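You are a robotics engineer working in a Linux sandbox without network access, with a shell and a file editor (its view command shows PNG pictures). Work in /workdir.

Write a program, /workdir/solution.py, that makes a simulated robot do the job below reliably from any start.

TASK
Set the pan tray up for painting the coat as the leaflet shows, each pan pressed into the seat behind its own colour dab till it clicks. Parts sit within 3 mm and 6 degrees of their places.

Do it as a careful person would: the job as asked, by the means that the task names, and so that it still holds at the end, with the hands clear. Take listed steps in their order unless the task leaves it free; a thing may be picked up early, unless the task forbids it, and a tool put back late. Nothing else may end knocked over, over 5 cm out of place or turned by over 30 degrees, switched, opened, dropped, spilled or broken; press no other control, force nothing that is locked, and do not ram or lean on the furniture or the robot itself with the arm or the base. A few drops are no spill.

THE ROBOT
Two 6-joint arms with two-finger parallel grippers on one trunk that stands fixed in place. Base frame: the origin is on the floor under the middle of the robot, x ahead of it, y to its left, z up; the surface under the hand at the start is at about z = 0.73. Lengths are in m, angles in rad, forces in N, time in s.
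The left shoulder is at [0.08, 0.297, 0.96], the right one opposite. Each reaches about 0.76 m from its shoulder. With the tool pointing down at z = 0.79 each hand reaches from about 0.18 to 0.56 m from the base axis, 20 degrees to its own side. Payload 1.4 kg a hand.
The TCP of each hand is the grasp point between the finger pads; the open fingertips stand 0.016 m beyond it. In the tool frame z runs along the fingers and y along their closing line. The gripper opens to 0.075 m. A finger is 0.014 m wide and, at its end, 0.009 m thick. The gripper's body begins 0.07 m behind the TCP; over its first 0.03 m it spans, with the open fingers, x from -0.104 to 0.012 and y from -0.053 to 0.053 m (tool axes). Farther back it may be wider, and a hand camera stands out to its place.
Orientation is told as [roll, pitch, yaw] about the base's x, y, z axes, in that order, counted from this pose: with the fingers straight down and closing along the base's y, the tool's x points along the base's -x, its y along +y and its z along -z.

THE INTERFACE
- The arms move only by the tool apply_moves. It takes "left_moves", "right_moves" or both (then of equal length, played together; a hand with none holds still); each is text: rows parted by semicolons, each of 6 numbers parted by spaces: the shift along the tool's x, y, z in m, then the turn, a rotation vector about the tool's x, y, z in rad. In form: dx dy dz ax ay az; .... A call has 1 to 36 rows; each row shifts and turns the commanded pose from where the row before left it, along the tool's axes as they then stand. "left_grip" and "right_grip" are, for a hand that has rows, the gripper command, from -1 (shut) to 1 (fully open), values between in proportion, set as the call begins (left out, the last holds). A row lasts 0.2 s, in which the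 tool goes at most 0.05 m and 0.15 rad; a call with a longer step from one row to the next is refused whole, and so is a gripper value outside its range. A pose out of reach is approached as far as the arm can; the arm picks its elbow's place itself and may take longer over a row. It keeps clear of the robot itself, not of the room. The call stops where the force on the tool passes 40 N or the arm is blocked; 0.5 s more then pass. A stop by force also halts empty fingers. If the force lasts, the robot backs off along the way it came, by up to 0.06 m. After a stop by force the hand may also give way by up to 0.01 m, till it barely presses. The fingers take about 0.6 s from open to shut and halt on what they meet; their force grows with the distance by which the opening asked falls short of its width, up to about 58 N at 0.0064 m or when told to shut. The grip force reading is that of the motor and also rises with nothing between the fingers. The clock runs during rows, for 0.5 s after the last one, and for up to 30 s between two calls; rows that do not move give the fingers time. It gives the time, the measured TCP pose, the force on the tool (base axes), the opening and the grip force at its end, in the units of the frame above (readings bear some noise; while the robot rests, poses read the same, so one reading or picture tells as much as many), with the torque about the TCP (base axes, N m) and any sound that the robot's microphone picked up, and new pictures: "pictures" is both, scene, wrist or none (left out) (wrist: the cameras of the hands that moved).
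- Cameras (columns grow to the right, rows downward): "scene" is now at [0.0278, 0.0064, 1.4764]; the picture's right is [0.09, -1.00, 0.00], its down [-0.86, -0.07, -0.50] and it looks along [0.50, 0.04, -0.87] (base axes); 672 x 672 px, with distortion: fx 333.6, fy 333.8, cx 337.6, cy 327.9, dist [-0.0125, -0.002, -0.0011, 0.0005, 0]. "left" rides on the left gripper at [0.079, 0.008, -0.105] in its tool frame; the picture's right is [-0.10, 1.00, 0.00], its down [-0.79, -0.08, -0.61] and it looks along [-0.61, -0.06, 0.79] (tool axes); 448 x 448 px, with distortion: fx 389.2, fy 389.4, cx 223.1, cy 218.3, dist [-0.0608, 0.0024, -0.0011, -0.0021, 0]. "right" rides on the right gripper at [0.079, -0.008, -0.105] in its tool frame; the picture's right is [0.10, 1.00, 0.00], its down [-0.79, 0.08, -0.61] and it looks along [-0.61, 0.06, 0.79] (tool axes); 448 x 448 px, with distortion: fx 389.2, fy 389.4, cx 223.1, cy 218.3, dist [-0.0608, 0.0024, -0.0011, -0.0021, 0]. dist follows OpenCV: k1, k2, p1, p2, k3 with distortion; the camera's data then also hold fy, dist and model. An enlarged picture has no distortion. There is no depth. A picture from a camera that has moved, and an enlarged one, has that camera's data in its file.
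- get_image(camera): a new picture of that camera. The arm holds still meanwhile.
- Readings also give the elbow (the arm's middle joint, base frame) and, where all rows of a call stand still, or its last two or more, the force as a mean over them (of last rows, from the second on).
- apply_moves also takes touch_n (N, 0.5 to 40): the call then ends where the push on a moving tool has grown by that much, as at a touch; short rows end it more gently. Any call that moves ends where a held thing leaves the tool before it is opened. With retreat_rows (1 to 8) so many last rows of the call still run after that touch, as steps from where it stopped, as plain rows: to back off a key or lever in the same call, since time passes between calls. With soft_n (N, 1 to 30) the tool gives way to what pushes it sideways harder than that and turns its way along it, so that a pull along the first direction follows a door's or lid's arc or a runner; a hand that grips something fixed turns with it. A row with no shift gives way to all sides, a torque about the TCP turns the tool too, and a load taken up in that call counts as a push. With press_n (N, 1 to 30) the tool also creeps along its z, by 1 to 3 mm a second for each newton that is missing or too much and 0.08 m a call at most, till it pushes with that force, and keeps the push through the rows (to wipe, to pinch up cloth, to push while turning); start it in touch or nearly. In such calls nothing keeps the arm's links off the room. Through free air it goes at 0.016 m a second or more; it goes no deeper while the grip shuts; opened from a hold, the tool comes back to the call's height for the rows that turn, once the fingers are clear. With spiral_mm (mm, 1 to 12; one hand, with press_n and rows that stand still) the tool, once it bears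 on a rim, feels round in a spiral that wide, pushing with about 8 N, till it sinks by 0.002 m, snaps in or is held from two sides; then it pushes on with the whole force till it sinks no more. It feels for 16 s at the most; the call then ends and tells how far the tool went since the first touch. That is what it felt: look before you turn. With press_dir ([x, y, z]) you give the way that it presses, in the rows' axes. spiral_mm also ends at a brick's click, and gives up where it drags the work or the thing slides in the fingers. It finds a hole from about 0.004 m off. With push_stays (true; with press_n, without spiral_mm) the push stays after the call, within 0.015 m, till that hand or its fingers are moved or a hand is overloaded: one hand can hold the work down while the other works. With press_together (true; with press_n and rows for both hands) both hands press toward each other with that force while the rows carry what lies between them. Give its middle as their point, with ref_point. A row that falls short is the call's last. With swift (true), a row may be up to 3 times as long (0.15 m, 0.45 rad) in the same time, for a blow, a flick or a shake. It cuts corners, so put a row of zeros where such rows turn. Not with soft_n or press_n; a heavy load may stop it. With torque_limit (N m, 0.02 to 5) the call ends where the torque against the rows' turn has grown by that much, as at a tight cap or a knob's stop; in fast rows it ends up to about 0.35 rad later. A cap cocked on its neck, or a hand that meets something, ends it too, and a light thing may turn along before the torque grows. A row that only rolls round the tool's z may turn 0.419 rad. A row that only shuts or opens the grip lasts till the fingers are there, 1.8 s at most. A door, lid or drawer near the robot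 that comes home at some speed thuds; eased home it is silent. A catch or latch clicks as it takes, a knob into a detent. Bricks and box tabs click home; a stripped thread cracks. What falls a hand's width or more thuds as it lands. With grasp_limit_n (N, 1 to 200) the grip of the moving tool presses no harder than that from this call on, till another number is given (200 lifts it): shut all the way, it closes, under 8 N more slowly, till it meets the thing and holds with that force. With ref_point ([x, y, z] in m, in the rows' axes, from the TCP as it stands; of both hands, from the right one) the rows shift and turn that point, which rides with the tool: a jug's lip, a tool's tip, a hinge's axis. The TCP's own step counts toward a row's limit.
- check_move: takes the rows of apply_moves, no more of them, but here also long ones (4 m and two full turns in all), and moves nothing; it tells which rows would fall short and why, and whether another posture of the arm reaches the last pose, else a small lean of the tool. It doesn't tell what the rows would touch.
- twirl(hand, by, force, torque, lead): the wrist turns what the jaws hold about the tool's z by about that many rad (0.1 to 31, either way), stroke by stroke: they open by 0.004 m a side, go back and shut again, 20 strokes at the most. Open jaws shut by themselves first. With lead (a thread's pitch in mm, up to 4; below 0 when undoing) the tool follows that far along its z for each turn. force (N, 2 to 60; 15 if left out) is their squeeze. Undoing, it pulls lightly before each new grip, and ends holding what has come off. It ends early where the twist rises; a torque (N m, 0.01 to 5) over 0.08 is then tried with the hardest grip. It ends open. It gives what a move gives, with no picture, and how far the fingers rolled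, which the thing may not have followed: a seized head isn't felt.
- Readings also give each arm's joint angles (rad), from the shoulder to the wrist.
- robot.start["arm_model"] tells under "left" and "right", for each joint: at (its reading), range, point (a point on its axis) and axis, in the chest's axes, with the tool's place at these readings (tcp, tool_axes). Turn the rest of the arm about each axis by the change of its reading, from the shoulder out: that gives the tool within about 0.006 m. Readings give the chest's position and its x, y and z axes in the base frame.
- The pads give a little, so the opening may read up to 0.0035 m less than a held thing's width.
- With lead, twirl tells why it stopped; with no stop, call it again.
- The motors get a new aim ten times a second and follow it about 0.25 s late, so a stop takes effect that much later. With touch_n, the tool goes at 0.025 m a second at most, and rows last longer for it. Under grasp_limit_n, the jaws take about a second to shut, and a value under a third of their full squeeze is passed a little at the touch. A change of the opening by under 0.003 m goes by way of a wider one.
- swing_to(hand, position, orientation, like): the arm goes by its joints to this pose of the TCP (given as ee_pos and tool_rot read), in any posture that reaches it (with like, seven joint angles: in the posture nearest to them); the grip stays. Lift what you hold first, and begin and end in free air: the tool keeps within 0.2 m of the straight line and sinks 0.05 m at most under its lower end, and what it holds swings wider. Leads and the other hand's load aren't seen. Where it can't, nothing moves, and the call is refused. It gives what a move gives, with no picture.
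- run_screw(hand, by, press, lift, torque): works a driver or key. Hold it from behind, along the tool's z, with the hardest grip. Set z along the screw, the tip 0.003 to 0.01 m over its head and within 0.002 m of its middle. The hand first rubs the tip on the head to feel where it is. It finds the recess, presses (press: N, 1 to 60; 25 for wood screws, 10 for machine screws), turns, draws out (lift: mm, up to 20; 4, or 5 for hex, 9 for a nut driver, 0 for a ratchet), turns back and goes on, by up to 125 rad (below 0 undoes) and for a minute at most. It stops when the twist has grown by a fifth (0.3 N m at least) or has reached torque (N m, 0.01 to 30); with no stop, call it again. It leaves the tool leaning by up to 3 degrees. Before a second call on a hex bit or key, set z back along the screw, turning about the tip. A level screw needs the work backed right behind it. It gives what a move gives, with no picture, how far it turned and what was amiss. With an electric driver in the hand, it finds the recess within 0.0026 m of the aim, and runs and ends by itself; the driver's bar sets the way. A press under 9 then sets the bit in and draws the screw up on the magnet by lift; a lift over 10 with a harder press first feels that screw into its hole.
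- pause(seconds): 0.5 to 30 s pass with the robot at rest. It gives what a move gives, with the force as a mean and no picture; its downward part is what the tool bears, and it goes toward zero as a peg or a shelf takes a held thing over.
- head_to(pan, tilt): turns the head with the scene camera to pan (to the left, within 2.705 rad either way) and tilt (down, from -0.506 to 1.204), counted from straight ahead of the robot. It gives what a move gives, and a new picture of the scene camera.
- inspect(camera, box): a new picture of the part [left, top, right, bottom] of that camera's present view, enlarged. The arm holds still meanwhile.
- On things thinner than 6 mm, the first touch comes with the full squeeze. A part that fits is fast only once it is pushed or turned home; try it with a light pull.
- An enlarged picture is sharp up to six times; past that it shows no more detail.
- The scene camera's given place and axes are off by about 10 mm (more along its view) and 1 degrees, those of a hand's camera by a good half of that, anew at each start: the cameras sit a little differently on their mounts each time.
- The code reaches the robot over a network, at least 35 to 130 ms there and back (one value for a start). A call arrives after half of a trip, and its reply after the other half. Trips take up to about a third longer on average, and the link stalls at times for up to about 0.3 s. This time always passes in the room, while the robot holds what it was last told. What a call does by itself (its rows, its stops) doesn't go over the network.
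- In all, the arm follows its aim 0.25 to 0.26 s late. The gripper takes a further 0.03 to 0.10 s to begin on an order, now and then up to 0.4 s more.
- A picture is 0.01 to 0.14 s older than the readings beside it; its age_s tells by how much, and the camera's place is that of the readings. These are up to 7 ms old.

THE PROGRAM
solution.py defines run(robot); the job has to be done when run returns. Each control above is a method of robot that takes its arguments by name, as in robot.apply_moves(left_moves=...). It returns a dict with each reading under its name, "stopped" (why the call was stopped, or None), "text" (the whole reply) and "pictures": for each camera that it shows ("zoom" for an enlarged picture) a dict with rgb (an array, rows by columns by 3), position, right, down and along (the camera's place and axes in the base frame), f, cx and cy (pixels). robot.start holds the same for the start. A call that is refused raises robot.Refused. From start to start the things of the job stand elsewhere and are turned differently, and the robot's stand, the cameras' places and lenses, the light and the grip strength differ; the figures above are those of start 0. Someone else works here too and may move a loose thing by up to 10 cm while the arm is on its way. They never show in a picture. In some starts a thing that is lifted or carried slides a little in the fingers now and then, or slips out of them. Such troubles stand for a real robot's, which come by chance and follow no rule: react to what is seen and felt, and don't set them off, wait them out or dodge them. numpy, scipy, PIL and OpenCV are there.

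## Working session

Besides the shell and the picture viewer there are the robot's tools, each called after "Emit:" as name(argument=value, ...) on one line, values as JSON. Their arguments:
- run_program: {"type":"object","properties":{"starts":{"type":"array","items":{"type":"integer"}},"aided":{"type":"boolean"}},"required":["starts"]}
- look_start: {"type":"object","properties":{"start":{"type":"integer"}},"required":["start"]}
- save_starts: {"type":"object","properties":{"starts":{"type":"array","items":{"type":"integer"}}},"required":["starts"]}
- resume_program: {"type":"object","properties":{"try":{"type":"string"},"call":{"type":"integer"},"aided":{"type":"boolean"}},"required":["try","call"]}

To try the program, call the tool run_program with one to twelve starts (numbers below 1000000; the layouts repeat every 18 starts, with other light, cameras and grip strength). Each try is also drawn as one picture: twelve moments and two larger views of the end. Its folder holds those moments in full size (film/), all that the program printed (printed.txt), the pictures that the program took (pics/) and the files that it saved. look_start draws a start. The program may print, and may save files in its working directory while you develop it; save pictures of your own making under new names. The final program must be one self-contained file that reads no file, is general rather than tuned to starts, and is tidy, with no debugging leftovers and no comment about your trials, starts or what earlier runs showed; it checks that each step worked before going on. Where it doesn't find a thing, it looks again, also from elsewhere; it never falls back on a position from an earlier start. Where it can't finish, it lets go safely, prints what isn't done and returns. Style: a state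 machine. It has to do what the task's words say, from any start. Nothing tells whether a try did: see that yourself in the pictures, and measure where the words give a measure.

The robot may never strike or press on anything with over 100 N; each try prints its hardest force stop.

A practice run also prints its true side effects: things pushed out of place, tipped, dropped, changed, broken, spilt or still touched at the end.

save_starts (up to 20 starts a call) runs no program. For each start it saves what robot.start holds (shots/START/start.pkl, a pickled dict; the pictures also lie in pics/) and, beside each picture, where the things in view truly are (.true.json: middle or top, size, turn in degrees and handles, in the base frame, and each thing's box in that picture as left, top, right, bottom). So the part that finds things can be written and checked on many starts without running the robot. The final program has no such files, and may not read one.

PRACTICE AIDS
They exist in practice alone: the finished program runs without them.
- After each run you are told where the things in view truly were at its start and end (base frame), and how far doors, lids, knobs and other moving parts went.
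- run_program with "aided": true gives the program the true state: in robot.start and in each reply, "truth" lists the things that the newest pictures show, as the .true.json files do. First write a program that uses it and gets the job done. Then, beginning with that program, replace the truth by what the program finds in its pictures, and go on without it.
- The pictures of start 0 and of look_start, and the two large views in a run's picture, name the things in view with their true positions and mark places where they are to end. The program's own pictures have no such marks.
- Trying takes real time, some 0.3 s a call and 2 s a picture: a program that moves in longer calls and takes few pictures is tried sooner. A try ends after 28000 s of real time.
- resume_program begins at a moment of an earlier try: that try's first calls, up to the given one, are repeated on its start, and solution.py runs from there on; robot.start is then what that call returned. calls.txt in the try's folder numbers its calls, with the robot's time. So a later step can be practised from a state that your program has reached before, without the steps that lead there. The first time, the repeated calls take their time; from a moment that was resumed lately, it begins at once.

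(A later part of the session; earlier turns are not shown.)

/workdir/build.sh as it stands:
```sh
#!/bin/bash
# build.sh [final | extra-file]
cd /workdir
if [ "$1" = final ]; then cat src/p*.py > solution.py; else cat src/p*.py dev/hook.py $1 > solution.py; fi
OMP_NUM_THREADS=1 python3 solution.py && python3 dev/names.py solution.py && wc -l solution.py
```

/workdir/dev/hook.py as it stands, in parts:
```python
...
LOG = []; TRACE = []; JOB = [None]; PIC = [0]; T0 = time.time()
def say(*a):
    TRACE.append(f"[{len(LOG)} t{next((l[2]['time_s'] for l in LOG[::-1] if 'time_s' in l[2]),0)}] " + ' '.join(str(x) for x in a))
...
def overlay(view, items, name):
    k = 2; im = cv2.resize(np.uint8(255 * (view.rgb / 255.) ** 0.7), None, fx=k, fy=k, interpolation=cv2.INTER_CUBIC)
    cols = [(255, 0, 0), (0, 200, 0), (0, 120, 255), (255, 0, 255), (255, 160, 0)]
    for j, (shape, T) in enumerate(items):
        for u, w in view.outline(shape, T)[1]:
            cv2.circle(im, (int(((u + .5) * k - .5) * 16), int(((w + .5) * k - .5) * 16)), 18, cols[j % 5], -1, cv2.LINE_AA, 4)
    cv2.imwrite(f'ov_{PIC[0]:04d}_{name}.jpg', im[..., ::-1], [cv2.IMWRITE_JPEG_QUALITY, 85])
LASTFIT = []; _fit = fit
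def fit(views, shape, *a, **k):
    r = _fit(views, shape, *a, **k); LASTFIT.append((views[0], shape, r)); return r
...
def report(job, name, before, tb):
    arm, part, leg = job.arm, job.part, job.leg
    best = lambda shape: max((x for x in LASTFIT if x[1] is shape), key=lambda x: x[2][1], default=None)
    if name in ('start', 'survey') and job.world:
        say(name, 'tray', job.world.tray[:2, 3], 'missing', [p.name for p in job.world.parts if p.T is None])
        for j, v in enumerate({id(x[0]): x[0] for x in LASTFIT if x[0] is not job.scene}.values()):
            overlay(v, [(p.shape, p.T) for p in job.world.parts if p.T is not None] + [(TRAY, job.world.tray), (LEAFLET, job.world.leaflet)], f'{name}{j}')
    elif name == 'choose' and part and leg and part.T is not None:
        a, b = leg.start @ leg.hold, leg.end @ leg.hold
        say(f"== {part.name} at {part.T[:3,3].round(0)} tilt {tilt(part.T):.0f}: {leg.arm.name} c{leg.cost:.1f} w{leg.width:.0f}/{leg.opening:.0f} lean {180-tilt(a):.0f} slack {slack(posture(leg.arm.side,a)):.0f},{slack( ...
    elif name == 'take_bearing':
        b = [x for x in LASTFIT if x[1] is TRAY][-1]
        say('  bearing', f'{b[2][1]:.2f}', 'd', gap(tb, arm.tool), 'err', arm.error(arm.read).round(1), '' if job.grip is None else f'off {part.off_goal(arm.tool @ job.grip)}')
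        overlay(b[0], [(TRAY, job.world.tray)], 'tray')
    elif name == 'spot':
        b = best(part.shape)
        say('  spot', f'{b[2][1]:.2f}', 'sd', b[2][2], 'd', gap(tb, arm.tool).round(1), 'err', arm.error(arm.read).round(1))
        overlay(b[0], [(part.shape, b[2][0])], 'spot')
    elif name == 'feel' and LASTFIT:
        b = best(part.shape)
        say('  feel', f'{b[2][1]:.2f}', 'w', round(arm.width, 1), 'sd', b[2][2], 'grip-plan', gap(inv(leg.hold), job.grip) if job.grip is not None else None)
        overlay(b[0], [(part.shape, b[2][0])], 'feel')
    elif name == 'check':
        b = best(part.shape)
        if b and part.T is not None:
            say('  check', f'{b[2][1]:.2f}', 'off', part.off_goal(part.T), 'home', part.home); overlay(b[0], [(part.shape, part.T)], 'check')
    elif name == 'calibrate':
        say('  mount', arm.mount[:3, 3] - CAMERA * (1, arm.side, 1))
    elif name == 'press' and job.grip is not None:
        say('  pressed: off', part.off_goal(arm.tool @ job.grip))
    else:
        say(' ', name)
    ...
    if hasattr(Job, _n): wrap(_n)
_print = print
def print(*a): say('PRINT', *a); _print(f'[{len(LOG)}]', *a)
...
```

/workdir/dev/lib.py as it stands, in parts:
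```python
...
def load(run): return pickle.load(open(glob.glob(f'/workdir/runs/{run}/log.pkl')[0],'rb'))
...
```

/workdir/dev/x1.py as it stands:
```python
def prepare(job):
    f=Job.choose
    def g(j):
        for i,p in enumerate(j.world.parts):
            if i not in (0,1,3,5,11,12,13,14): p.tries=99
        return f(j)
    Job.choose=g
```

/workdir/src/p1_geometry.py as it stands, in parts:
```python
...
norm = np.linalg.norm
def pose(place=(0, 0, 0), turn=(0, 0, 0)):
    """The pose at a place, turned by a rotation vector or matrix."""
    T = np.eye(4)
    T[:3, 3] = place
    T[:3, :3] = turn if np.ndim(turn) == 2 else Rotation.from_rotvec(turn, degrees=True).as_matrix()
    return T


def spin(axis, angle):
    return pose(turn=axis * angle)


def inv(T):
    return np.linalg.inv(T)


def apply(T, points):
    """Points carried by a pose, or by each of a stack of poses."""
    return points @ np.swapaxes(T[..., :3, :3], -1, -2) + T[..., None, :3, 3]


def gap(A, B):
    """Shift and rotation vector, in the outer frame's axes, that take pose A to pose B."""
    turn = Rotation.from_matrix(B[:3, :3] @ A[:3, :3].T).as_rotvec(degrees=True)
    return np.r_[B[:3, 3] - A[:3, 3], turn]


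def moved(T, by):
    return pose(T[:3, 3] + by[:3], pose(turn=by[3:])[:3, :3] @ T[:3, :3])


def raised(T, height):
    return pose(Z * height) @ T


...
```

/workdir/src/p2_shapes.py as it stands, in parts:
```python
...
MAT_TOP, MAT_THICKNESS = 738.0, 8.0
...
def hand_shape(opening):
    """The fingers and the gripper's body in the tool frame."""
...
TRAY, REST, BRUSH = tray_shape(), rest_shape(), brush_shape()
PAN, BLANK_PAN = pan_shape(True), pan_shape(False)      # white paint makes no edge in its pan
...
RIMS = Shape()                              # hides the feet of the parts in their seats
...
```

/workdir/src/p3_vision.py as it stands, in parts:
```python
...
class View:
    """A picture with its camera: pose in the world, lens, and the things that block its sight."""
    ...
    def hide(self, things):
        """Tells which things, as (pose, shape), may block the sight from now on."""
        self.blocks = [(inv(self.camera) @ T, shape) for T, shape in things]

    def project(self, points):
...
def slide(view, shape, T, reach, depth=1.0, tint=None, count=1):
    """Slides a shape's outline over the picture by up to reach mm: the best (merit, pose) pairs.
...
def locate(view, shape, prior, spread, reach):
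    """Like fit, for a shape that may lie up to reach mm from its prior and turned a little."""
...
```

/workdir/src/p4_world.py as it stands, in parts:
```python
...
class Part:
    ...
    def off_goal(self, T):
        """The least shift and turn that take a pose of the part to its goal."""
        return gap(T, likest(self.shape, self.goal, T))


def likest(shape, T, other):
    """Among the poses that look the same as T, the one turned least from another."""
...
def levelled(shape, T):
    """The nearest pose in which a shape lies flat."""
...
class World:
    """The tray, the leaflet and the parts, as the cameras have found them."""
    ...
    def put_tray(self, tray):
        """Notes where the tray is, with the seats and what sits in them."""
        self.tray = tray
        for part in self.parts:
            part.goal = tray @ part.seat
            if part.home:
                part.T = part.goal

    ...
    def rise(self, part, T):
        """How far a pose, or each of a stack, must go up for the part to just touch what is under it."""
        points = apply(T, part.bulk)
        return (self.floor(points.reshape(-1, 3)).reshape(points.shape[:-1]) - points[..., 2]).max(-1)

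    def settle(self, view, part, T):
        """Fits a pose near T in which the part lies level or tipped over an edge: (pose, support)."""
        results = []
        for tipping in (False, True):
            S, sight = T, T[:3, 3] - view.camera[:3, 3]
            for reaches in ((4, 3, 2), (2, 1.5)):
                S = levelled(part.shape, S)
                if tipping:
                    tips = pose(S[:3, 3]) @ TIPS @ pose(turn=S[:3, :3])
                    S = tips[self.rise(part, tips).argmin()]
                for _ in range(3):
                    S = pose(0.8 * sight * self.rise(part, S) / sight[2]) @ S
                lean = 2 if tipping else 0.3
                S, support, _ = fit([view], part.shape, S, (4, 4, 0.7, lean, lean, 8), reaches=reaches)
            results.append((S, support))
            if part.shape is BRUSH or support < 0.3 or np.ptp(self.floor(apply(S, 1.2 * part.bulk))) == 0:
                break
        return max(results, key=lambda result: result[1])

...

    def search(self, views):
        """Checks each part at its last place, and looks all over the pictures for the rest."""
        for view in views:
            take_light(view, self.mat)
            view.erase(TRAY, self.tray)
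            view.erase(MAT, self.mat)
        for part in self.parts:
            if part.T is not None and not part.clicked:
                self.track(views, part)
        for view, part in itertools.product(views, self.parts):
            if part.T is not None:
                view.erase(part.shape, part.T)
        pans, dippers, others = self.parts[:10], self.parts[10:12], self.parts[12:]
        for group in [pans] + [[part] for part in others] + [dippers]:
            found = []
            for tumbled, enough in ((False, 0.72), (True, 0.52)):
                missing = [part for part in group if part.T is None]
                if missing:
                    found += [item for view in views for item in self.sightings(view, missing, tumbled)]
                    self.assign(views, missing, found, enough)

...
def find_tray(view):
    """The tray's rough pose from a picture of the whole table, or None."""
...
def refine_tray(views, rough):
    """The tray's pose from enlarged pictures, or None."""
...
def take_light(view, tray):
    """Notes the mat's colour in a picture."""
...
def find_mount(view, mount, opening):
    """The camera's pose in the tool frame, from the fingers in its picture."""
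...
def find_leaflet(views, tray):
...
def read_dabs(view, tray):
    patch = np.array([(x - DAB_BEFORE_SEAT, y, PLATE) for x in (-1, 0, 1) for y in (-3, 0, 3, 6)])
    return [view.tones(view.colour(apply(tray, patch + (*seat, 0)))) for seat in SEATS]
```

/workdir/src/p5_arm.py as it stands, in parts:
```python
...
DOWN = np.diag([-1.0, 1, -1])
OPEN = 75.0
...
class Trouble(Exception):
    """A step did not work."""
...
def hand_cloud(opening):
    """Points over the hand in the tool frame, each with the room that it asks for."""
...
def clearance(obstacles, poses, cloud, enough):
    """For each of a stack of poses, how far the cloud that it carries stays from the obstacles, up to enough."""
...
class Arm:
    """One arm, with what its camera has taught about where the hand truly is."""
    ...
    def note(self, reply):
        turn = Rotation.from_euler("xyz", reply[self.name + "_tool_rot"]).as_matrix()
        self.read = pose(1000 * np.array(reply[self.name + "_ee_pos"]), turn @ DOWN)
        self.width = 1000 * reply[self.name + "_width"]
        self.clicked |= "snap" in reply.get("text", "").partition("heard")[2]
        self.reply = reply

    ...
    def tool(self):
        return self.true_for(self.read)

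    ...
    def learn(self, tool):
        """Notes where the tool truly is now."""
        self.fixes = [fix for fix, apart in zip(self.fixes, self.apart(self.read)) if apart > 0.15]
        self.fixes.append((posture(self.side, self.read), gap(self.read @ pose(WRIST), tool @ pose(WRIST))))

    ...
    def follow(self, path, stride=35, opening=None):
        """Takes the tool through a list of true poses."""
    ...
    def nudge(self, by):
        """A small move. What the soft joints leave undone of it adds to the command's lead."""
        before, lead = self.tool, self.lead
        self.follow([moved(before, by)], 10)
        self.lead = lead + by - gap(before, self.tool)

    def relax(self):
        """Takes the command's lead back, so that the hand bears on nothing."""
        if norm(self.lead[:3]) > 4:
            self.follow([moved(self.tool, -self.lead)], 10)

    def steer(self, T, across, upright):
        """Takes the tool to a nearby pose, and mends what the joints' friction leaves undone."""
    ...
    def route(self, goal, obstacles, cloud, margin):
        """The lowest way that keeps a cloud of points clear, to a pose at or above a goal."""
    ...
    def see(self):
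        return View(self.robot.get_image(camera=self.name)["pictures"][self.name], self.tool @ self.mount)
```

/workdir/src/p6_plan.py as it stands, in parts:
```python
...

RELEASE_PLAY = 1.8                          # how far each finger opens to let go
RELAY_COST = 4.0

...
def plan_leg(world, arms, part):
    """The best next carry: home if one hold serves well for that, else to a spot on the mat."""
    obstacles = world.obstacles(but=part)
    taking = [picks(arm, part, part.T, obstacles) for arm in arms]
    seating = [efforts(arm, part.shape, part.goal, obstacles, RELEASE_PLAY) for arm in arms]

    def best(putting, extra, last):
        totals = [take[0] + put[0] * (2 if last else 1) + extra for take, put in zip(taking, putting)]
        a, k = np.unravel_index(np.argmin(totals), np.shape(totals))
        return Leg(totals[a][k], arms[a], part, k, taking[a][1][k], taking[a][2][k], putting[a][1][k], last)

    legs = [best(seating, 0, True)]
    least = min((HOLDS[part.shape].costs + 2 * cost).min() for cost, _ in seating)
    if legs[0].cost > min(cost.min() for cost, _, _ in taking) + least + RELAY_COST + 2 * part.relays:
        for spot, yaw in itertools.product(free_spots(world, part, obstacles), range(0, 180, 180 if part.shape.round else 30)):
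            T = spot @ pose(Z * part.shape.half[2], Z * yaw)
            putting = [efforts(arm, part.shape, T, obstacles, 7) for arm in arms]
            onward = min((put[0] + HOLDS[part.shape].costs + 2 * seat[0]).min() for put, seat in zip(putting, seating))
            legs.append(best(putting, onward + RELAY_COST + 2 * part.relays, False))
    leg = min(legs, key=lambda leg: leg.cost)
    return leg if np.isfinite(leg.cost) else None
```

```bash
cd /workdir; python3 - <<'E'
import pickle
D=pickle.load(open('/workdir/runs/008_start0/log.pkl','rb'))
print(repr(D['log'][60][2]['heard']))
def sub(f,a,b):
    s=open(f).read(); assert s.count(a)==1,(f,a,s.count(a)); open(f,'w').write(s.replace(a,b))
sub('src/p5_arm.py','''"snap" in reply.get("text", "").partition("heard")[2]''','''"snap" in str(reply.get("heard"))''')
E
cat > src/p7_job.py <<'E'


# ----------------------------------------------------------------------------- the state machine

HEAD_AIMS = [(0.0, 1.05), (-0.15, 0.95), (0.15, 1.15)]
TRIES = 8                                   # mishaps with one part before it is given up
SEARCH = [(0, 0), (0, 0), (1.5, 0), (-1.5, 0), (0, 1.5), (0, -1.5)]     # where a part is offered to its seat


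class Job:
    """Each state does one step, checks it, and gives the next state."""

    def __init__(self, robot):
        self.robot = robot
        self.arms = [Arm(robot, "left"), Arm(robot, "right")]
        self.world = self.part = self.leg = self.arm = self.scene = None
        self.mend = pose()                  # takes the scene camera's told pose to its true one
        self.grip = None                    # the pose of the held part in the tool frame
        self.offers = 0                     # how often the held part has missed its seat
        self.mishaps = 0                    # since the last step that went well

    def run(self):
        state = self.start
        while state:
            try:
                state = state()
            except (Trouble, self.robot.Refused) as trouble:
                print(f"{self.part.name if self.part else 'Looking'}: {trouble}")
                self.mishaps += 1
                state = self.recover if self.world and self.mishaps < 2 * TRIES else self.finish

    # States.

    def start(self):
        """Swings the arms out of the way, and finds the tray, the leaflet and the colour dabs."""
        for arm in self.arms:
            arm.follow([arm.rest])
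        for pan, down in HEAD_AIMS:
            self.scene = View(self.robot.head_to(pan=pan, tilt=down)["pictures"]["scene"])
            rough = find_tray(self.scene)
            if rough is None:
                continue
            views = self.zooms(rough)
            seen = refine_tray(views, rough)
            if seen is None:
                continue
            tray = pose((*seen[:2, 3], MAT_TOP), Z * gap(pose(), seen)[5])
            self.mend = tray @ inv(seen)
            for view in views + [self.scene]:
                view.camera = self.mend @ view.told
                take_light(view, tray)
            self.world = World(tray, find_leaflet(views, tray), read_dabs(views[0], tray))
            self.world.search(views)
            return self.choose
        return self.finish

    def survey(self):
        """Looks over the table again with the arms out of the way."""
        self.park()
        views = self.zooms(self.world.mat)
        self.world.follow_tray(views)
        self.world.search(views)
        return self.choose

    def choose(self):
        """Takes the leaflet's next step, and plans how to carry its part."""
        if not all(arm.fixes for arm in self.arms):
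            return self.calibrate
        self.part = next((part for part in self.world.parts if not part.home and part.tries < TRIES), None)
        if self.part is None:
            return self.finish
        if self.part.T is None:
            self.part.tries += 1
            return self.survey
        self.leg = plan_leg(self.world, self.arms, self.part)
        if self.leg is None:
            self.part.tries += 3
            raise Trouble("no hand can get hold of it")
        self.arm = self.leg.arm
        self.park(but=self.arm)
        return self.approach

    def calibrate(self):
        """Measures an arm's camera mount against its fingers, and the arm against the tray."""
        arm = self.arm = next(arm for arm in self.arms[::-1] if not arm.fixes)
        self.park(but=arm)
        x, y, _ = self.world.tray[:3, 3]
        self.travel(pose((min(x - 50, 440), y + 20 * arm.side, MAT_TOP + 90), DOWN), OPEN)
        view = arm.see()
        arm.mount = find_mount(view, arm.mount, arm.width)
        view.camera = arm.tool @ arm.mount
        self.take_bearing(view, reach=50)
        return self.choose

    def approach(self):
        """Brings the hand over the part and finds the part there."""
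        self.travel(raised(self.leg.start @ self.leg.hold, 38), self.leg.opening)
        self.spot(wide=True)
        return self.grasp

    def grasp(self):
        """Lowers the fingers round the part and shuts them."""
        arm, part, leg = self.arm, self.part, self.leg
        aim = likest(part.shape, part.T, leg.start) @ leg.hold
        tips = apply(aim, np.array([(7, 0, 16), (-7, 0, 16)]))[:, 2].min()
        arm.steer(raised(aim, apply(part.T, part.bulk)[:, 2].max() + 6 - tips), 2, 4)
        self.spot(wide=False)
        leg.start = likest(part.shape, part.T, leg.start)
        arm.steer(leg.start @ leg.hold, 1.5, 0.9)
        planned = inv(leg.hold)
        grip = moved(planned, gap(planned, inv(arm.tool) @ leg.start) * (1, 0, 1, 0, 1, 0))
        arm.grip(0)
        if abs(arm.width - leg.width + 1.5) > 4:
            raise Trouble("the fingers did not close on it")
        self.grip, part.T, self.offers, arm.clicked = grip, None, 0, False
        return self.carry

    def carry(self):
        arm, leg = self.arm, self.leg
        arm.follow([raised(arm.tool, 18)], stride=6)
        self.feel(arm.see())
        self.travel(leg.end @ inv(self.grip))
        return self.line_up if leg.last else self.set_down

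    def line_up(self):
        """Steers the part to just over its seat, by pictures that show both."""
        arm, part, leg = self.arm, self.part, self.leg
        over = raised(leg.end, part.depth + 5)
        for look in range(4):
            view = arm.see()
            self.feel(view)
            self.take_bearing(view, reach=20)
            miss = gap(arm.tool @ self.grip, over)
            if norm(miss[:2]) < 2.5 and abs(miss[2]) < 4.5 and norm(miss[3:]) < 2.5:
                break
            arm.steer(over @ inv(self.grip), 1.2, 3)
        return self.press

    def press(self):
        """Lowers the part into its seat and presses it till it clicks."""
        arm, part, leg = self.arm, self.part, self.leg
        aim = leg.end @ inv(self.grip)
        aside = aim[:3, :2] @ SEARCH[self.offers] * (1, 1, 0)
        arm.sink(pose(aside) @ aim, 20, 12)
        sunk = gap(aim, arm.tool)[2] < part.depth / 2
        if sunk and not arm.clicked and part.shape is PAN:
            arm.sink(pose(aside) @ aim, 32, 20)
        arm.relax()
        if arm.clicked or sunk and part.shape is not PAN:
            return self.release
        self.offers += 1
        if self.offers == len(SEARCH):
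            raise Trouble("it does not go into its seat")
        arm.follow([raised(arm.tool, 8)], stride=6)
        return self.line_up

    def set_down(self):
        """Stands the part on the mat."""
        arm, part, leg = self.arm, self.part, self.leg
        self.feel(arm.see())
        arm.steer(raised(leg.end, 6) @ inv(self.grip), 3, 3)
        arm.sink(leg.end @ inv(self.grip), 12, 8)
        arm.relax()
        part.relays += 1
        return self.release

    def release(self):
        """Opens the fingers as far as there is room, and draws them up clear of the part."""
        arm, part, leg = self.arm, self.part, self.leg
        obstacles = self.world.obstacles()
        part.T, part.clicked, self.grip = arm.tool @ self.grip, arm.clicked and leg.last, None
        room = [clearance(obstacles, raised(arm.tool, 2)[None], hand_cloud(leg.width + 2 * play), 2)[0]
                for play in PLAYS]
        arm.grip(leg.width + 2 * max(play for play, left in zip(PLAYS, room) if left >= min(room[0], 1.5)))
        self.withdraw()
        return self.check

    def check(self):
        """Sees whether the part stays where it was put."""
        arm, part, leg = self.arm, self.part, self.leg
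        view = arm.see()
        if leg.last:
            self.take_bearing(view, reach=20)
        view.hide(self.things(but=part) + [(self.world.tray, RIMS)] * leg.last)
        T, support, _ = fit([view], part.look, part.T, (3, 3, 3, 4, 4, 4), reaches=(8, 5, 3, 2, 1.5))
        off = part.off_goal(T)
        part.home = part.clicked or leg.last and support > 0.5 and norm(off[:3]) < 2.6 and norm(off[3:]) < 5
        if part.home:
            part.T, self.mishaps = part.goal, 0
        elif leg.last or support < 0.5:
            part.T = None
            raise Trouble("it does not sit where it was put")
        else:
            part.T = self.world.laid(part, T)
        return self.choose

    def recover(self):
        """Frees the hand after a mishap: what it still holds goes back to where it was taken from."""
        arm, part, leg = self.arm, self.part, self.leg
        if part:
            part.tries += 1
        if arm is None:
            return self.survey
        arm.relax()
        if self.grip is not None and arm.width > leg.width - 5:
            arm.follow([raised(arm.tool, 18)], stride=6)
            leg.end, leg.last = leg.start, False
            self.travel(leg.end @ inv(self.grip))
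            return self.set_down
        self.grip = None
        if arm.opening == 0 and arm.width > 3:
            arm.grip(arm.width + 7)
        self.withdraw()
        return self.survey

    def finish(self):
        """Clears the hands away and tells what is left undone."""
        if self.world is None:
            print("Not done: the tray was not found.")
            return None
        self.park()
        for part in self.world.parts:
            if not part.home:
                print(f"Not done: {part.name} is not in its place.")
        return None

    # Helpers.

    def zooms(self, mat):
        """Enlarged pictures of the scene camera that together show the table."""
        views = []
        for spot in ((0, 160, 0), (30, -290, 0)):
            middle = self.scene.project(apply(mat, np.array([spot])))[0].clip(135, self.scene.size - 135)
            box = [int(edge) for edge in np.r_[middle - 135, middle + 135]]
            views.append(View(self.robot.inspect(camera="scene", box=box)["pictures"]["zoom"]))
            views[-1].camera = self.mend @ views[-1].told
        return views

    def park(self, but=None):
        for arm in self.arms:
            if arm is not but and norm(arm.tool[:3, 3] - arm.rest[:3, 3]) > 40:
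                arm.follow(arm.route(arm.rest, self.world.obstacles(), hand_cloud(arm.width), 18))

    def travel(self, goal, opening=None):
        """Takes the hand, and what it holds, to a pose or as near over it as is safe."""
        arm = self.arm
        if self.grip is None:
            cloud, margin = np.r_[hand_cloud(arm.width), hand_cloud(opening)], 18
        else:
            cloud, margin = np.r_[hand_cloud(arm.width), np.insert(apply(self.grip, self.part.bulk), 3, 0, axis=1)], 12
        arm.follow(arm.route(goal, self.world.obstacles(), cloud, margin), opening=opening)

    def withdraw(self):
        """Draws the hand straight up from between the parts."""
        arm = self.arm
        low = arm.tool
        for _ in range(8):
            if arm.tool[2, 3] > low[2, 3] + 9:
                break
            arm.nudge(0.55 * gap(arm.tool, low) * (1, 1, 0, 1, 1, 1) + (0, 0, 4, 0, 0, 0))
        arm.follow([raised(low, 30)], stride=8)

    def things(self, but=None):
        """The hand and the parts, as (pose, shape)."""
        arm = self.arm
        found = [(arm.tool, hand_shape(arm.width))]
        found += [(part.T, part.shape) for part in self.world.parts if part.T is not None and part is not but]
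        if self.grip is not None and self.part is not but:
            found.append((arm.tool @ self.grip, self.part.shape))
        return found

    def take_bearing(self, view, reach):
        """Learns from the tray in a picture where the hand truly is."""
        arm, world = self.arm, self.world
        view.hide(self.things())
        T, support, _ = locate(view, TRAY, world.tray, (15, 15, 10, 3, 3, 1), reach)
        T, support, _ = fit([view], TRAY, T, (10, 10, 8, 3, 3, 3), reaches=(8, 5, 3, 2, 1.5, 1.5))
        if support < 0.55:
            raise Trouble("the hand's camera does not make out the tray")
        arm.learn(world.tray @ inv(T) @ arm.tool)
        view.camera = arm.tool @ arm.mount

    def spot(self, wide):
        """Finds the part under the hand, and learns from it where the hand truly is."""
        arm, part = self.arm, self.part
        view = arm.see()
        view.hide(self.things(but=part))
        if wide:
            seen, support, _ = locate(view, part.look, part.T, (10, 10, 6, 1.5, 1.5, 6), 28)
        else:
            seen, support, _ = fit([view], part.look, part.T, (2, 2, 2, 0.7, 0.7, 2))
        if support < 0.5:
            part.T = None
            raise Trouble("it is not where it was")
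        part.T = self.world.laid(part, pose((*part.T[:2, 3], 0), seen[:3, :3]))
        arm.learn(part.T @ inv(seen) @ arm.tool)

    def feel(self, view):
        """Measures how the held part sits in the fingers."""
        arm = self.arm
        if arm.width < self.leg.width - 5:
            raise Trouble("it has slipped from the fingers")
        view.hide(self.things(but=self.part))
        seen, support, _ = fit([view], self.part.look, arm.tool @ self.grip, (0.7, 0.7, 0.7, 1, 1, 1))
        self.grip = inv(arm.tool) @ seen


def run(robot):
    Job(robot).run()
E
python3 - <<'E'
def sub(f,a,b):
    s=open(f).read(); assert s.count(a)==1,(f,a,s.count(a)); open(f,'w').write(s.replace(a,b))
f='/workdir/src/p4_world.py'
sub(f,'''    def settle(self, view''','''    def laid(self, part, T):
        """A pose put down on what is under it, and levelled unless it is plainly tipped."""
        flat = levelled(part.shape, T)
        T = flat if part.shape is BRUSH or norm(gap(T, flat)[3:]) < 6 else T
        return raised(T, self.rise(part, T))

    def settle(self, view''')
sub(f,'''    def search(self, views):''','''    def follow_tray(self, views):
        """Finds the tray again, in case that it has been shifted."""
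        tries = [self.tray] + [T for yaw in range(-20, 21, 4) for _, T in slide(views[0], TRAY, self.tray @ spin(Z, yaw), 120, 0)]
        T, support, _ = max((fit(views, TRAY, T, (5, 5, 0.01, 0.01, 0.01, 3)) for T in tries), key=lambda result: result[1])
        if support > 0.5 and norm(gap(self.tray, T)) > 1.5:
            self.put_tray(pose((*T[:2, 3], MAT_TOP), Z * gap(pose(), T)[5]))

    def search(self, views):''')
sub('/workdir/src/p6_plan.py','''RELEASE_PLAY = 1.8                          # how far each finger opens to let go
''','''PLAYS = (1.8, 2.8, 4, 6)                    # how far each finger may open to let go
''')
sub('/workdir/src/p6_plan.py','''obstacles, RELEASE_PLAY)''','''obstacles, PLAYS[0])''')
f='/workdir/dev/hook.py'
sub(f,'''lambda shape: max((x for x in LASTFIT if x[1] is shape)''','''lambda shape: max((x for x in LASTFIT if x[1] is part.look)''')
sub(f,'''            say('  check', f'{b[2][1]:.2f}', 'off', part.off_goal(part.T), 'home', part.home); overlay(b[0], [(part.shape, part.T)], 'check')''',
'''            pass
        if b:
            say('  check', f'{b[2][1]:.2f}', 'off', part.off_goal(b[2][0]), 'home', part.home); overlay(b[0], [(part.look, b[2][0])], 'check')''')
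sub(f,'''say('  pressed: off', part.off_goal(arm.tool @ job.grip))''','''say('  pressed: off', part.off_goal(arm.tool @ job.grip), 'clicked', arm.clicked, 'offers', job.offers)''')
s=open(f).read().replace("[(part.shape, b[2][0])]","[(part.look, b[2][0])]")
s=s.replace("_print = print","""_sink = Arm.sink
def sink(arm, T, *a):
    n = len(LOG); _sink(arm, T, *a); say('  sink', len(LOG) - n, 'miss', gap(T, arm.tool), 'lead', arm.lead.round(1), 'Fz', arm.reply[arm.name + '_contact_force'][2])
Arm.sink = sink
_print = print""")
open(f,'w').write(s)
E
./build.sh dev/x1.py
```

```text
'snap'
1541 solution.py
```

Emit:
run_program(starts=[0,2,6,12])

```text
start 0: the program ran to its end; ended at 1143 s after 852 calls; force stops 0; side effects: none; picture: runs/014_start0/film.png
truly, at the start (base frame, m): steel dipper middle [0.466, -0.22, 0.753], turned 25.0 degrees; mixing dish middle [0.535, -0.164, 0.747], turned -10.0 degrees; black brush rest middle [0.279, -0.041, 0.75], turned -45.0 degrees; blue sable brush middle [0.326, -0.222, 0.751], turned -180.0 degrees; yellow sable brush middle [0.386, -0.222, 0.751], turned -180.0 degrees; olive green pan middle [0.32, 0.335, 0.745], turned -90.0 degrees; ultramarine blue pan middle [0.32, 0.277, 0.745], turned -90.0 degrees; lemon yellow pan middle [0.32, 0.219, 0.745], turned -90.0 degrees; crimson red pan middle [0.395, 0.335, 0.745], turned -90.0 degrees; chestnut orange pan middle [0.395, 0.277, 0.745], turned -90.0 degrees; rose pink pan middle [0.395, 0.219, 0.745], turned -90.0 degrees; white pan middle [0.47, 0.335, 0.745], turned -90.0 degrees; black pan middle [0.47, 0.277, 0.745], turned -90.0 degrees; violet pan middle [0.463, 0.201, 0.745], turned -112.0 degrees; umber brown pan middle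 [0.545, 0.335, 0.745], turned -90.0 degrees; pan tray middle [0.45, 0.03, 0.755], turned -90.0 degrees
truly, at the end (base frame, m): steel dipper middle [0.706, -0.298, 0.745], turned -108.0 degrees; steel dipper middle [0.459, -0.067, 0.764], turned 58.0 degrees; mixing dish middle [0.391, -0.068, 0.758], turned 160.0 degrees; black brush rest middle [0.387, 0.104, 0.753], turned -55.0 degrees; blue sable brush middle [0.401, 0.059, 0.766], turned -157.0 degrees; yellow sable brush middle [0.386, -0.222, 0.751], turned -180.0 degrees; olive green pan middle [0.32, 0.335, 0.745], turned -90.0 degrees; ultramarine blue pan middle [0.32, 0.277, 0.745], turned -90.0 degrees; lemon yellow pan middle [0.518, 0.101, 0.756], turned -90.0 degrees; crimson red pan middle [0.518, 0.027, 0.756], turned -90.0 degrees; chestnut orange pan middle [0.395, 0.277, 0.745], turned -90.0 degrees; rose pink pan middle [0.395, 0.219, 0.745], turned -90.0 degrees; white pan middle [0.518, 0.138, 0.756], turned 90.0 degrees; black pan middle [0.47, 0.277, 0.745], turned -90.0 degrees; violet pan middle [0.454, 0.138, 0.756], turned -91.0 degrees; umber brown pan middle [0.545, 0.335, 0.745], turned -90.0 degrees
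[154] front dipper: the hand's camera does not make out the tray
[186] front dipper: the hand's camera does not make out the tray
[283] mixing dish: it does not sit where it was put
[365] brush rest: it does not sit where it was put
[413] brush rest: it does not sit where it was put
[509] brush rest: it does not go into its seat
[537] brush rest: the fingers did not close on it
[545] brush rest: no hand can get hold of it
[589] blue brush: it does not sit where it was put
[636] blue brush: it does not sit where it was put
[656] blue brush: the hand's camera does not make out the tray
[693] blue brush: the hand's camera does not make out the tray
[727] blue brush: the hand's camera does not make out the tray
[759] blue brush: the hand's camera does not make out the tray
[795] blue brush: the hand's camera does not make out the tray
[830] blue brush: the hand's camera does not make out the tray
[852] Not done: pan 3 of the back row is not in its place.
[852] Not done: pan 5 of the back row is not in its place.
[852] Not done: pan 2 of the front row is not in its place.
[852] Not done: pan 3 of the front row is not in its place.
[852] Not done: pan 4 of the front row is not in its place.
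[852] Not done: pan 5 of the front row is not in its place.
[852] Not done: back dipper is not in its place.
[852] Not done: brush rest is not in its place.
[852] Not done: blue brush is not in its place.
[852] Not done: yellow brush is not in its place.
real 1562 calls 852 sim 1142.4

start 2: the program ran to its end; ended at 906 s after 558 calls; force stops 0; side effects: none; picture: runs/014_start2/film.png
truly, at the start (base frame, m): steel dipper middle [0.495, -0.137, 0.753], turned -16.0 degrees; mixing dish middle [0.34, 0.191, 0.747], turned -50.0 degrees; black brush rest middle [0.727, -0.168, 0.742], turned -85.0 degrees; blue sable brush middle [0.376, -0.122, 0.751], turned 180.0 degrees; yellow sable brush middle [0.436, -0.122, 0.751], turned 180.0 degrees; olive green pan middle [0.37, 0.435, 0.745], turned -90.0 degrees; ultramarine blue pan middle [0.37, 0.377, 0.745], turned -90.0 degrees; lemon yellow pan middle [0.37, 0.319, 0.745], turned -90.0 degrees; crimson red pan middle [0.445, 0.435, 0.745], turned -90.0 degrees; chestnut orange pan middle [0.445, 0.377, 0.745], turned -90.0 degrees; rose pink pan middle [0.445, 0.319, 0.745], turned -90.0 degrees; white pan middle [0.52, 0.435, 0.745], turned -90.0 degrees; black pan middle [0.52, 0.377, 0.745], turned -90.0 degrees; violet pan middle [0.52, 0.319, 0.745], turned -90.0 degrees; umber brown pan middle [0.582, 0.419, 0.745], turned 150.0 degrees; pan tray work mat middle [0.49, 0.13, 0.742], turned -90.0 degrees
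truly, at the end (base frame, m): steel dipper middle [0.495, -0.137, 0.753], turned -16.0 degrees; steel dipper middle [0.508, 0.032, 0.766], turned 170.0 degrees; mixing dish middle [0.441, 0.032, 0.758], turned -90.0 degrees; black brush rest middle [0.727, -0.168, 0.742], turned -85.0 degrees; blue sable brush middle [0.451, 0.153, 0.765], turned -170.0 degrees; yellow sable brush middle [0.436, -0.122, 0.751], turned 180.0 degrees; olive green pan middle [0.37, 0.435, 0.745], turned -90.0 degrees; ultramarine blue pan middle [0.37, 0.377, 0.745], turned -90.0 degrees; lemon yellow pan middle [0.568, 0.201, 0.756], turned -89.0 degrees; crimson red pan middle [0.568, 0.127, 0.756], turned -89.0 degrees; chestnut orange pan middle [0.445, 0.377, 0.745], turned -90.0 degrees; rose pink pan middle [0.445, 0.319, 0.745], turned -90.0 degrees; white pan middle [0.568, 0.238, 0.756], turned -91.0 degrees; black pan middle [0.52, 0.377, 0.745], turned -90.0 degrees; violet pan middle [0.504, 0.238, 0.756], turned -90.0 degrees; umber brown pan middle [0.582, 0.419, 0.745], turned 149.0 degrees
[10] Looking: the hand's camera does not make out the tray
[193] front dipper: it is not where it was
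[206] front dipper: it is not where it was
[250] front dipper: it does not sit where it was put
[258] front dipper: it is not where it was
[270] front dipper: it is not where it was
[280] front dipper: it is not where it was
[290] front dipper: it is not where it was
[301] front dipper: it is not where it was
[348] brush rest: no hand can get hold of it
[355] brush rest: no hand can get hold of it
[402] blue brush: it does not sit where it was put
[414] blue brush: it is not where it was
[435] blue brush: the hand's camera does not make out the tray
[469] blue brush: the hand's camera does not make out the tray
[498] blue brush: the left hand does not get to its aim
[515] blue brush: the left hand does not get to its aim
[532] blue brush: the left hand does not get to its aim
[549] blue brush: the left hand does not get to its aim
[558] Not done: pan 3 of the back row is not in its place.
[558] Not done: pan 5 of the back row is not in its place.
[558] Not done: pan 2 of the front row is not in its place.
[558] Not done: pan 3 of the front row is not in its place.
[558] Not done: pan 4 of the front row is not in its place.
[558] Not done: pan 5 of the front row is not in its place.
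[558] Not done: back dipper is not in its place.
[558] Not done: front dipper is not in its place.
[558] Not done: brush rest is not in its place.
[558] Not done: blue brush is not in its place.
[558] Not done: yellow brush is not in its place.
real 1160 calls 558 sim None

start 6: the program ran to its end; ended at 1551 s after 1140 calls; force stops 0; side effects: none; picture: runs/014_start6/film.png
truly, at the start (base frame, m): steel dipper middle [0.327, -0.02, 0.753], turned 159.0 degrees; steel dipper middle [0.607, -0.123, 0.753], turned 18.0 degrees; mixing dish middle [0.309, -0.178, 0.745], turned 150.0 degrees; blue sable brush middle [0.376, -0.172, 0.751], turned -180.0 degrees; yellow sable brush middle [0.436, -0.172, 0.751], turned -180.0 degrees; olive green pan middle [0.37, 0.385, 0.745], turned -90.0 degrees; ultramarine blue pan middle [0.37, 0.327, 0.745], turned -90.0 degrees; lemon yellow pan middle [0.37, 0.269, 0.745], turned -90.0 degrees; crimson red pan middle [0.445, 0.385, 0.745], turned -90.0 degrees; chestnut orange pan middle [0.445, 0.327, 0.745], turned -90.0 degrees; rose pink pan middle [0.445, 0.269, 0.745], turned -90.0 degrees; white pan middle [0.52, 0.385, 0.745], turned -90.0 degrees; black pan middle [0.533, 0.34, 0.745], turned 92.0 degrees; violet pan middle [0.53, 0.255, 0.745], turned 43.0 degrees; umber brown pan middle [0.6, 0.365, 0.745], turned 120.0 degrees; pan tray work mat middle [0.49, 0.08, 0.742], turned -90.0 degrees
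truly, at the end (base frame, m): steel dipper middle [0.509, -0.018, 0.764], turned 98.0 degrees; steel dipper middle [0.607, -0.123, 0.753], turned 18.0 degrees; mixing dish middle [0.441, -0.018, 0.758], turned -102.0 degrees; black brush rest middle [0.436, 0.133, 0.761], turned 90.0 degrees; blue sable brush middle [0.45, 0.097, 0.77], turned 0.0 degrees; yellow sable brush middle [0.436, -0.172, 0.751], turned -180.0 degrees; olive green pan middle [0.37, 0.385, 0.745], turned -90.0 degrees; ultramarine blue pan middle [0.37, 0.327, 0.745], turned -90.0 degrees; lemon yellow pan middle [0.568, 0.152, 0.756], turned -89.0 degrees; crimson red pan middle [0.568, 0.078, 0.757], turned 90.0 degrees; chestnut orange pan middle [0.444, 0.327, 0.745], turned -90.0 degrees; rose pink pan middle [0.445, 0.269, 0.745], turned -90.0 degrees; white pan middle [0.568, 0.189, 0.756], turned -90.0 degrees; black pan middle [0.533, 0.34, 0.745], turned 92.0 degrees; violet pan middle [0.504, 0.188, 0.756], turned -90.0 degrees; umber brown pan middle [0.6, 0.365, 0.745], turned 120.0 degrees
[55] pan 2 of the back row: it is not where it was
[261] front dipper: it does not sit where it was put
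[267] front dipper: no hand can get hold of it
[273] front dipper: no hand can get hold of it
[380] mixing dish: it does not go into its seat
[506] brush rest: it does not sit where it was put
[601] brush rest: it does not go into its seat
[623] brush rest: it is not where it was
[676] brush rest: it does not sit where it was put
[778] blue brush: it does not sit where it was put
[822] blue brush: it does not sit where it was put
[839] blue brush: the hand's camera does not make out the tray
[905] blue brush: it does not sit where it was put
[956] blue brush: it does not sit where it was put
[962] brush rest: no hand can get hold of it
[1023] blue brush: it does not sit where it was put
[1082] blue brush: it does not sit where it was put
[1133] blue brush: it does not sit where it was put
[1140] Not done: pan 3 of the back row is not in its place.
[1140] Not done: pan 5 of the back row is not in its place.
[1140] Not done: pan 2 of the front row is not in its place.
[1140] Not done: pan 3 of the front row is not in its place.
[1140] Not done: pan 4 of the front row is not in its place.
[1140] Not done: pan 5 of the front row is not in its place.
[1140] Not done: back dipper is not in its place.
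[1140] Not done: front dipper is not in its place.
[1140] Not done: brush rest is not in its place.
[1140] Not done: blue brush is not in its place.
[1140] Not done: yellow brush is not in its place.
real 2195 calls 1140 sim None

start 12: the program ran to its end; ended at 369 s after 158 calls; force stops 0; side effects: none; picture: runs/014_start12/film.png
truly, at the start (base frame, m): steel dipper middle [0.459, -0.219, 0.753], turned -73.0 degrees; mixing dish middle [0.389, -0.334, 0.744], turned 60.0 degrees; black brush rest middle [0.258, -0.35, 0.742], turned -137.0 degrees; blue sable brush middle [0.226, -0.222, 0.751], turned 180.0 degrees; yellow sable brush middle [0.286, -0.222, 0.751], turned 180.0 degrees; olive green pan middle [0.22, 0.335, 0.745], turned -90.0 degrees; ultramarine blue pan middle [0.22, 0.277, 0.745], turned -90.0 degrees; lemon yellow pan middle [0.22, 0.219, 0.745], turned -90.0 degrees; crimson red pan middle [0.295, 0.335, 0.745], turned -90.0 degrees; chestnut orange pan middle [0.295, 0.277, 0.745], turned -90.0 degrees; rose pink pan middle [0.276, 0.231, 0.745], turned 47.0 degrees; white pan middle [0.37, 0.335, 0.745], turned -90.0 degrees; black pan middle [0.37, 0.277, 0.745], turned -90.0 degrees; violet pan middle [0.37, 0.219, 0.745], turned -90.0 degrees; umber brown pan middle [0.427, 0.315, 0.745], turned 135.0 degrees; pan tray middle [0.35, 0.03, 0.755], turned -90.0 degrees
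truly, at the end (base frame, m): steel dipper middle [0.459, -0.219, 0.753], turned -73.0 degrees; steel dipper middle [0.525, -0.299, 0.749], turned -179.0 degrees; mixing dish middle [0.389, -0.334, 0.744], turned 60.0 degrees; black brush rest middle [0.258, -0.35, 0.742], turned -137.0 degrees; blue sable brush middle [0.226, -0.222, 0.751], turned 180.0 degrees; yellow sable brush middle [0.286, -0.222, 0.751], turned 180.0 degrees; olive green pan middle [0.22, 0.335, 0.745], turned -90.0 degrees; ultramarine blue pan middle [0.22, 0.277, 0.745], turned -90.0 degrees; lemon yellow pan middle [0.22, 0.219, 0.745], turned -90.0 degrees; crimson red pan middle [0.295, 0.335, 0.745], turned -90.0 degrees; chestnut orange pan middle [0.295, 0.277, 0.745], turned -90.0 degrees; rose pink pan middle [0.276, 0.231, 0.745], turned 47.0 degrees; white pan middle [0.37, 0.335, 0.745], turned -90.0 degrees; black pan middle [0.37, 0.277, 0.745], turned -90.0 degrees; violet pan middle [0.37, 0.219, 0.745], turned -90.0 degrees; umber brown pan middle [0.427, 0.315, 0.745], turned 135.0 degrees
[7] Looking: the hand's camera does not make out the tray
[17] Looking: the hand's camera does not make out the tray
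[27] Looking: the hand's camera does not make out the tray
[37] Looking: the hand's camera does not make out the tray
[47] Looking: the hand's camera does not make out the tray
[57] Looking: the hand's camera does not make out the tray
[67] Looking: the hand's camera does not make out the tray
[77] Looking: the hand's camera does not make out the tray
[87] Looking: the hand's camera does not make out the tray
[97] Looking: the hand's camera does not make out the tray
[107] Looking: the hand's camera does not make out the tray
[117] Looking: the hand's camera does not make out the tray
[127] Looking: the hand's camera does not make out the tray
[137] Looking: the hand's camera does not make out the tray
[147] Looking: the hand's camera does not make out the tray
[157] Looking: the hand's camera does not make out the tray
[158] Not done: pan 1 of the back row is not in its place.
[158] Not done: pan 2 of the back row is not in its place.
[158] Not done: pan 3 of the back row is not in its place.
[158] Not done: pan 4 of the back row is not in its place.
[158] Not done: pan 5 of the back row is not in its place.
[158] Not done: pan 1 of the front row is not in its place.
[158] Not done: pan 2 of the front row is not in its place.
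[158] Not done: pan 3 of the front row is not in its place.
[158] Not done: pan 4 of the front row is not in its place.
[158] Not done: pan 5 of the front row is not in its place.
[158] Not done: back dipper is not in its place.
[158] Not done: front dipper is not in its place.
[158] Not done: mixing dish is not in its place.
[158] Not done: brush rest is not in its place.
[158] Not done: blue brush is not in its place.
[158] Not done: yellow brush is not in its place.
real 452 calls 158 sim 368.8
```

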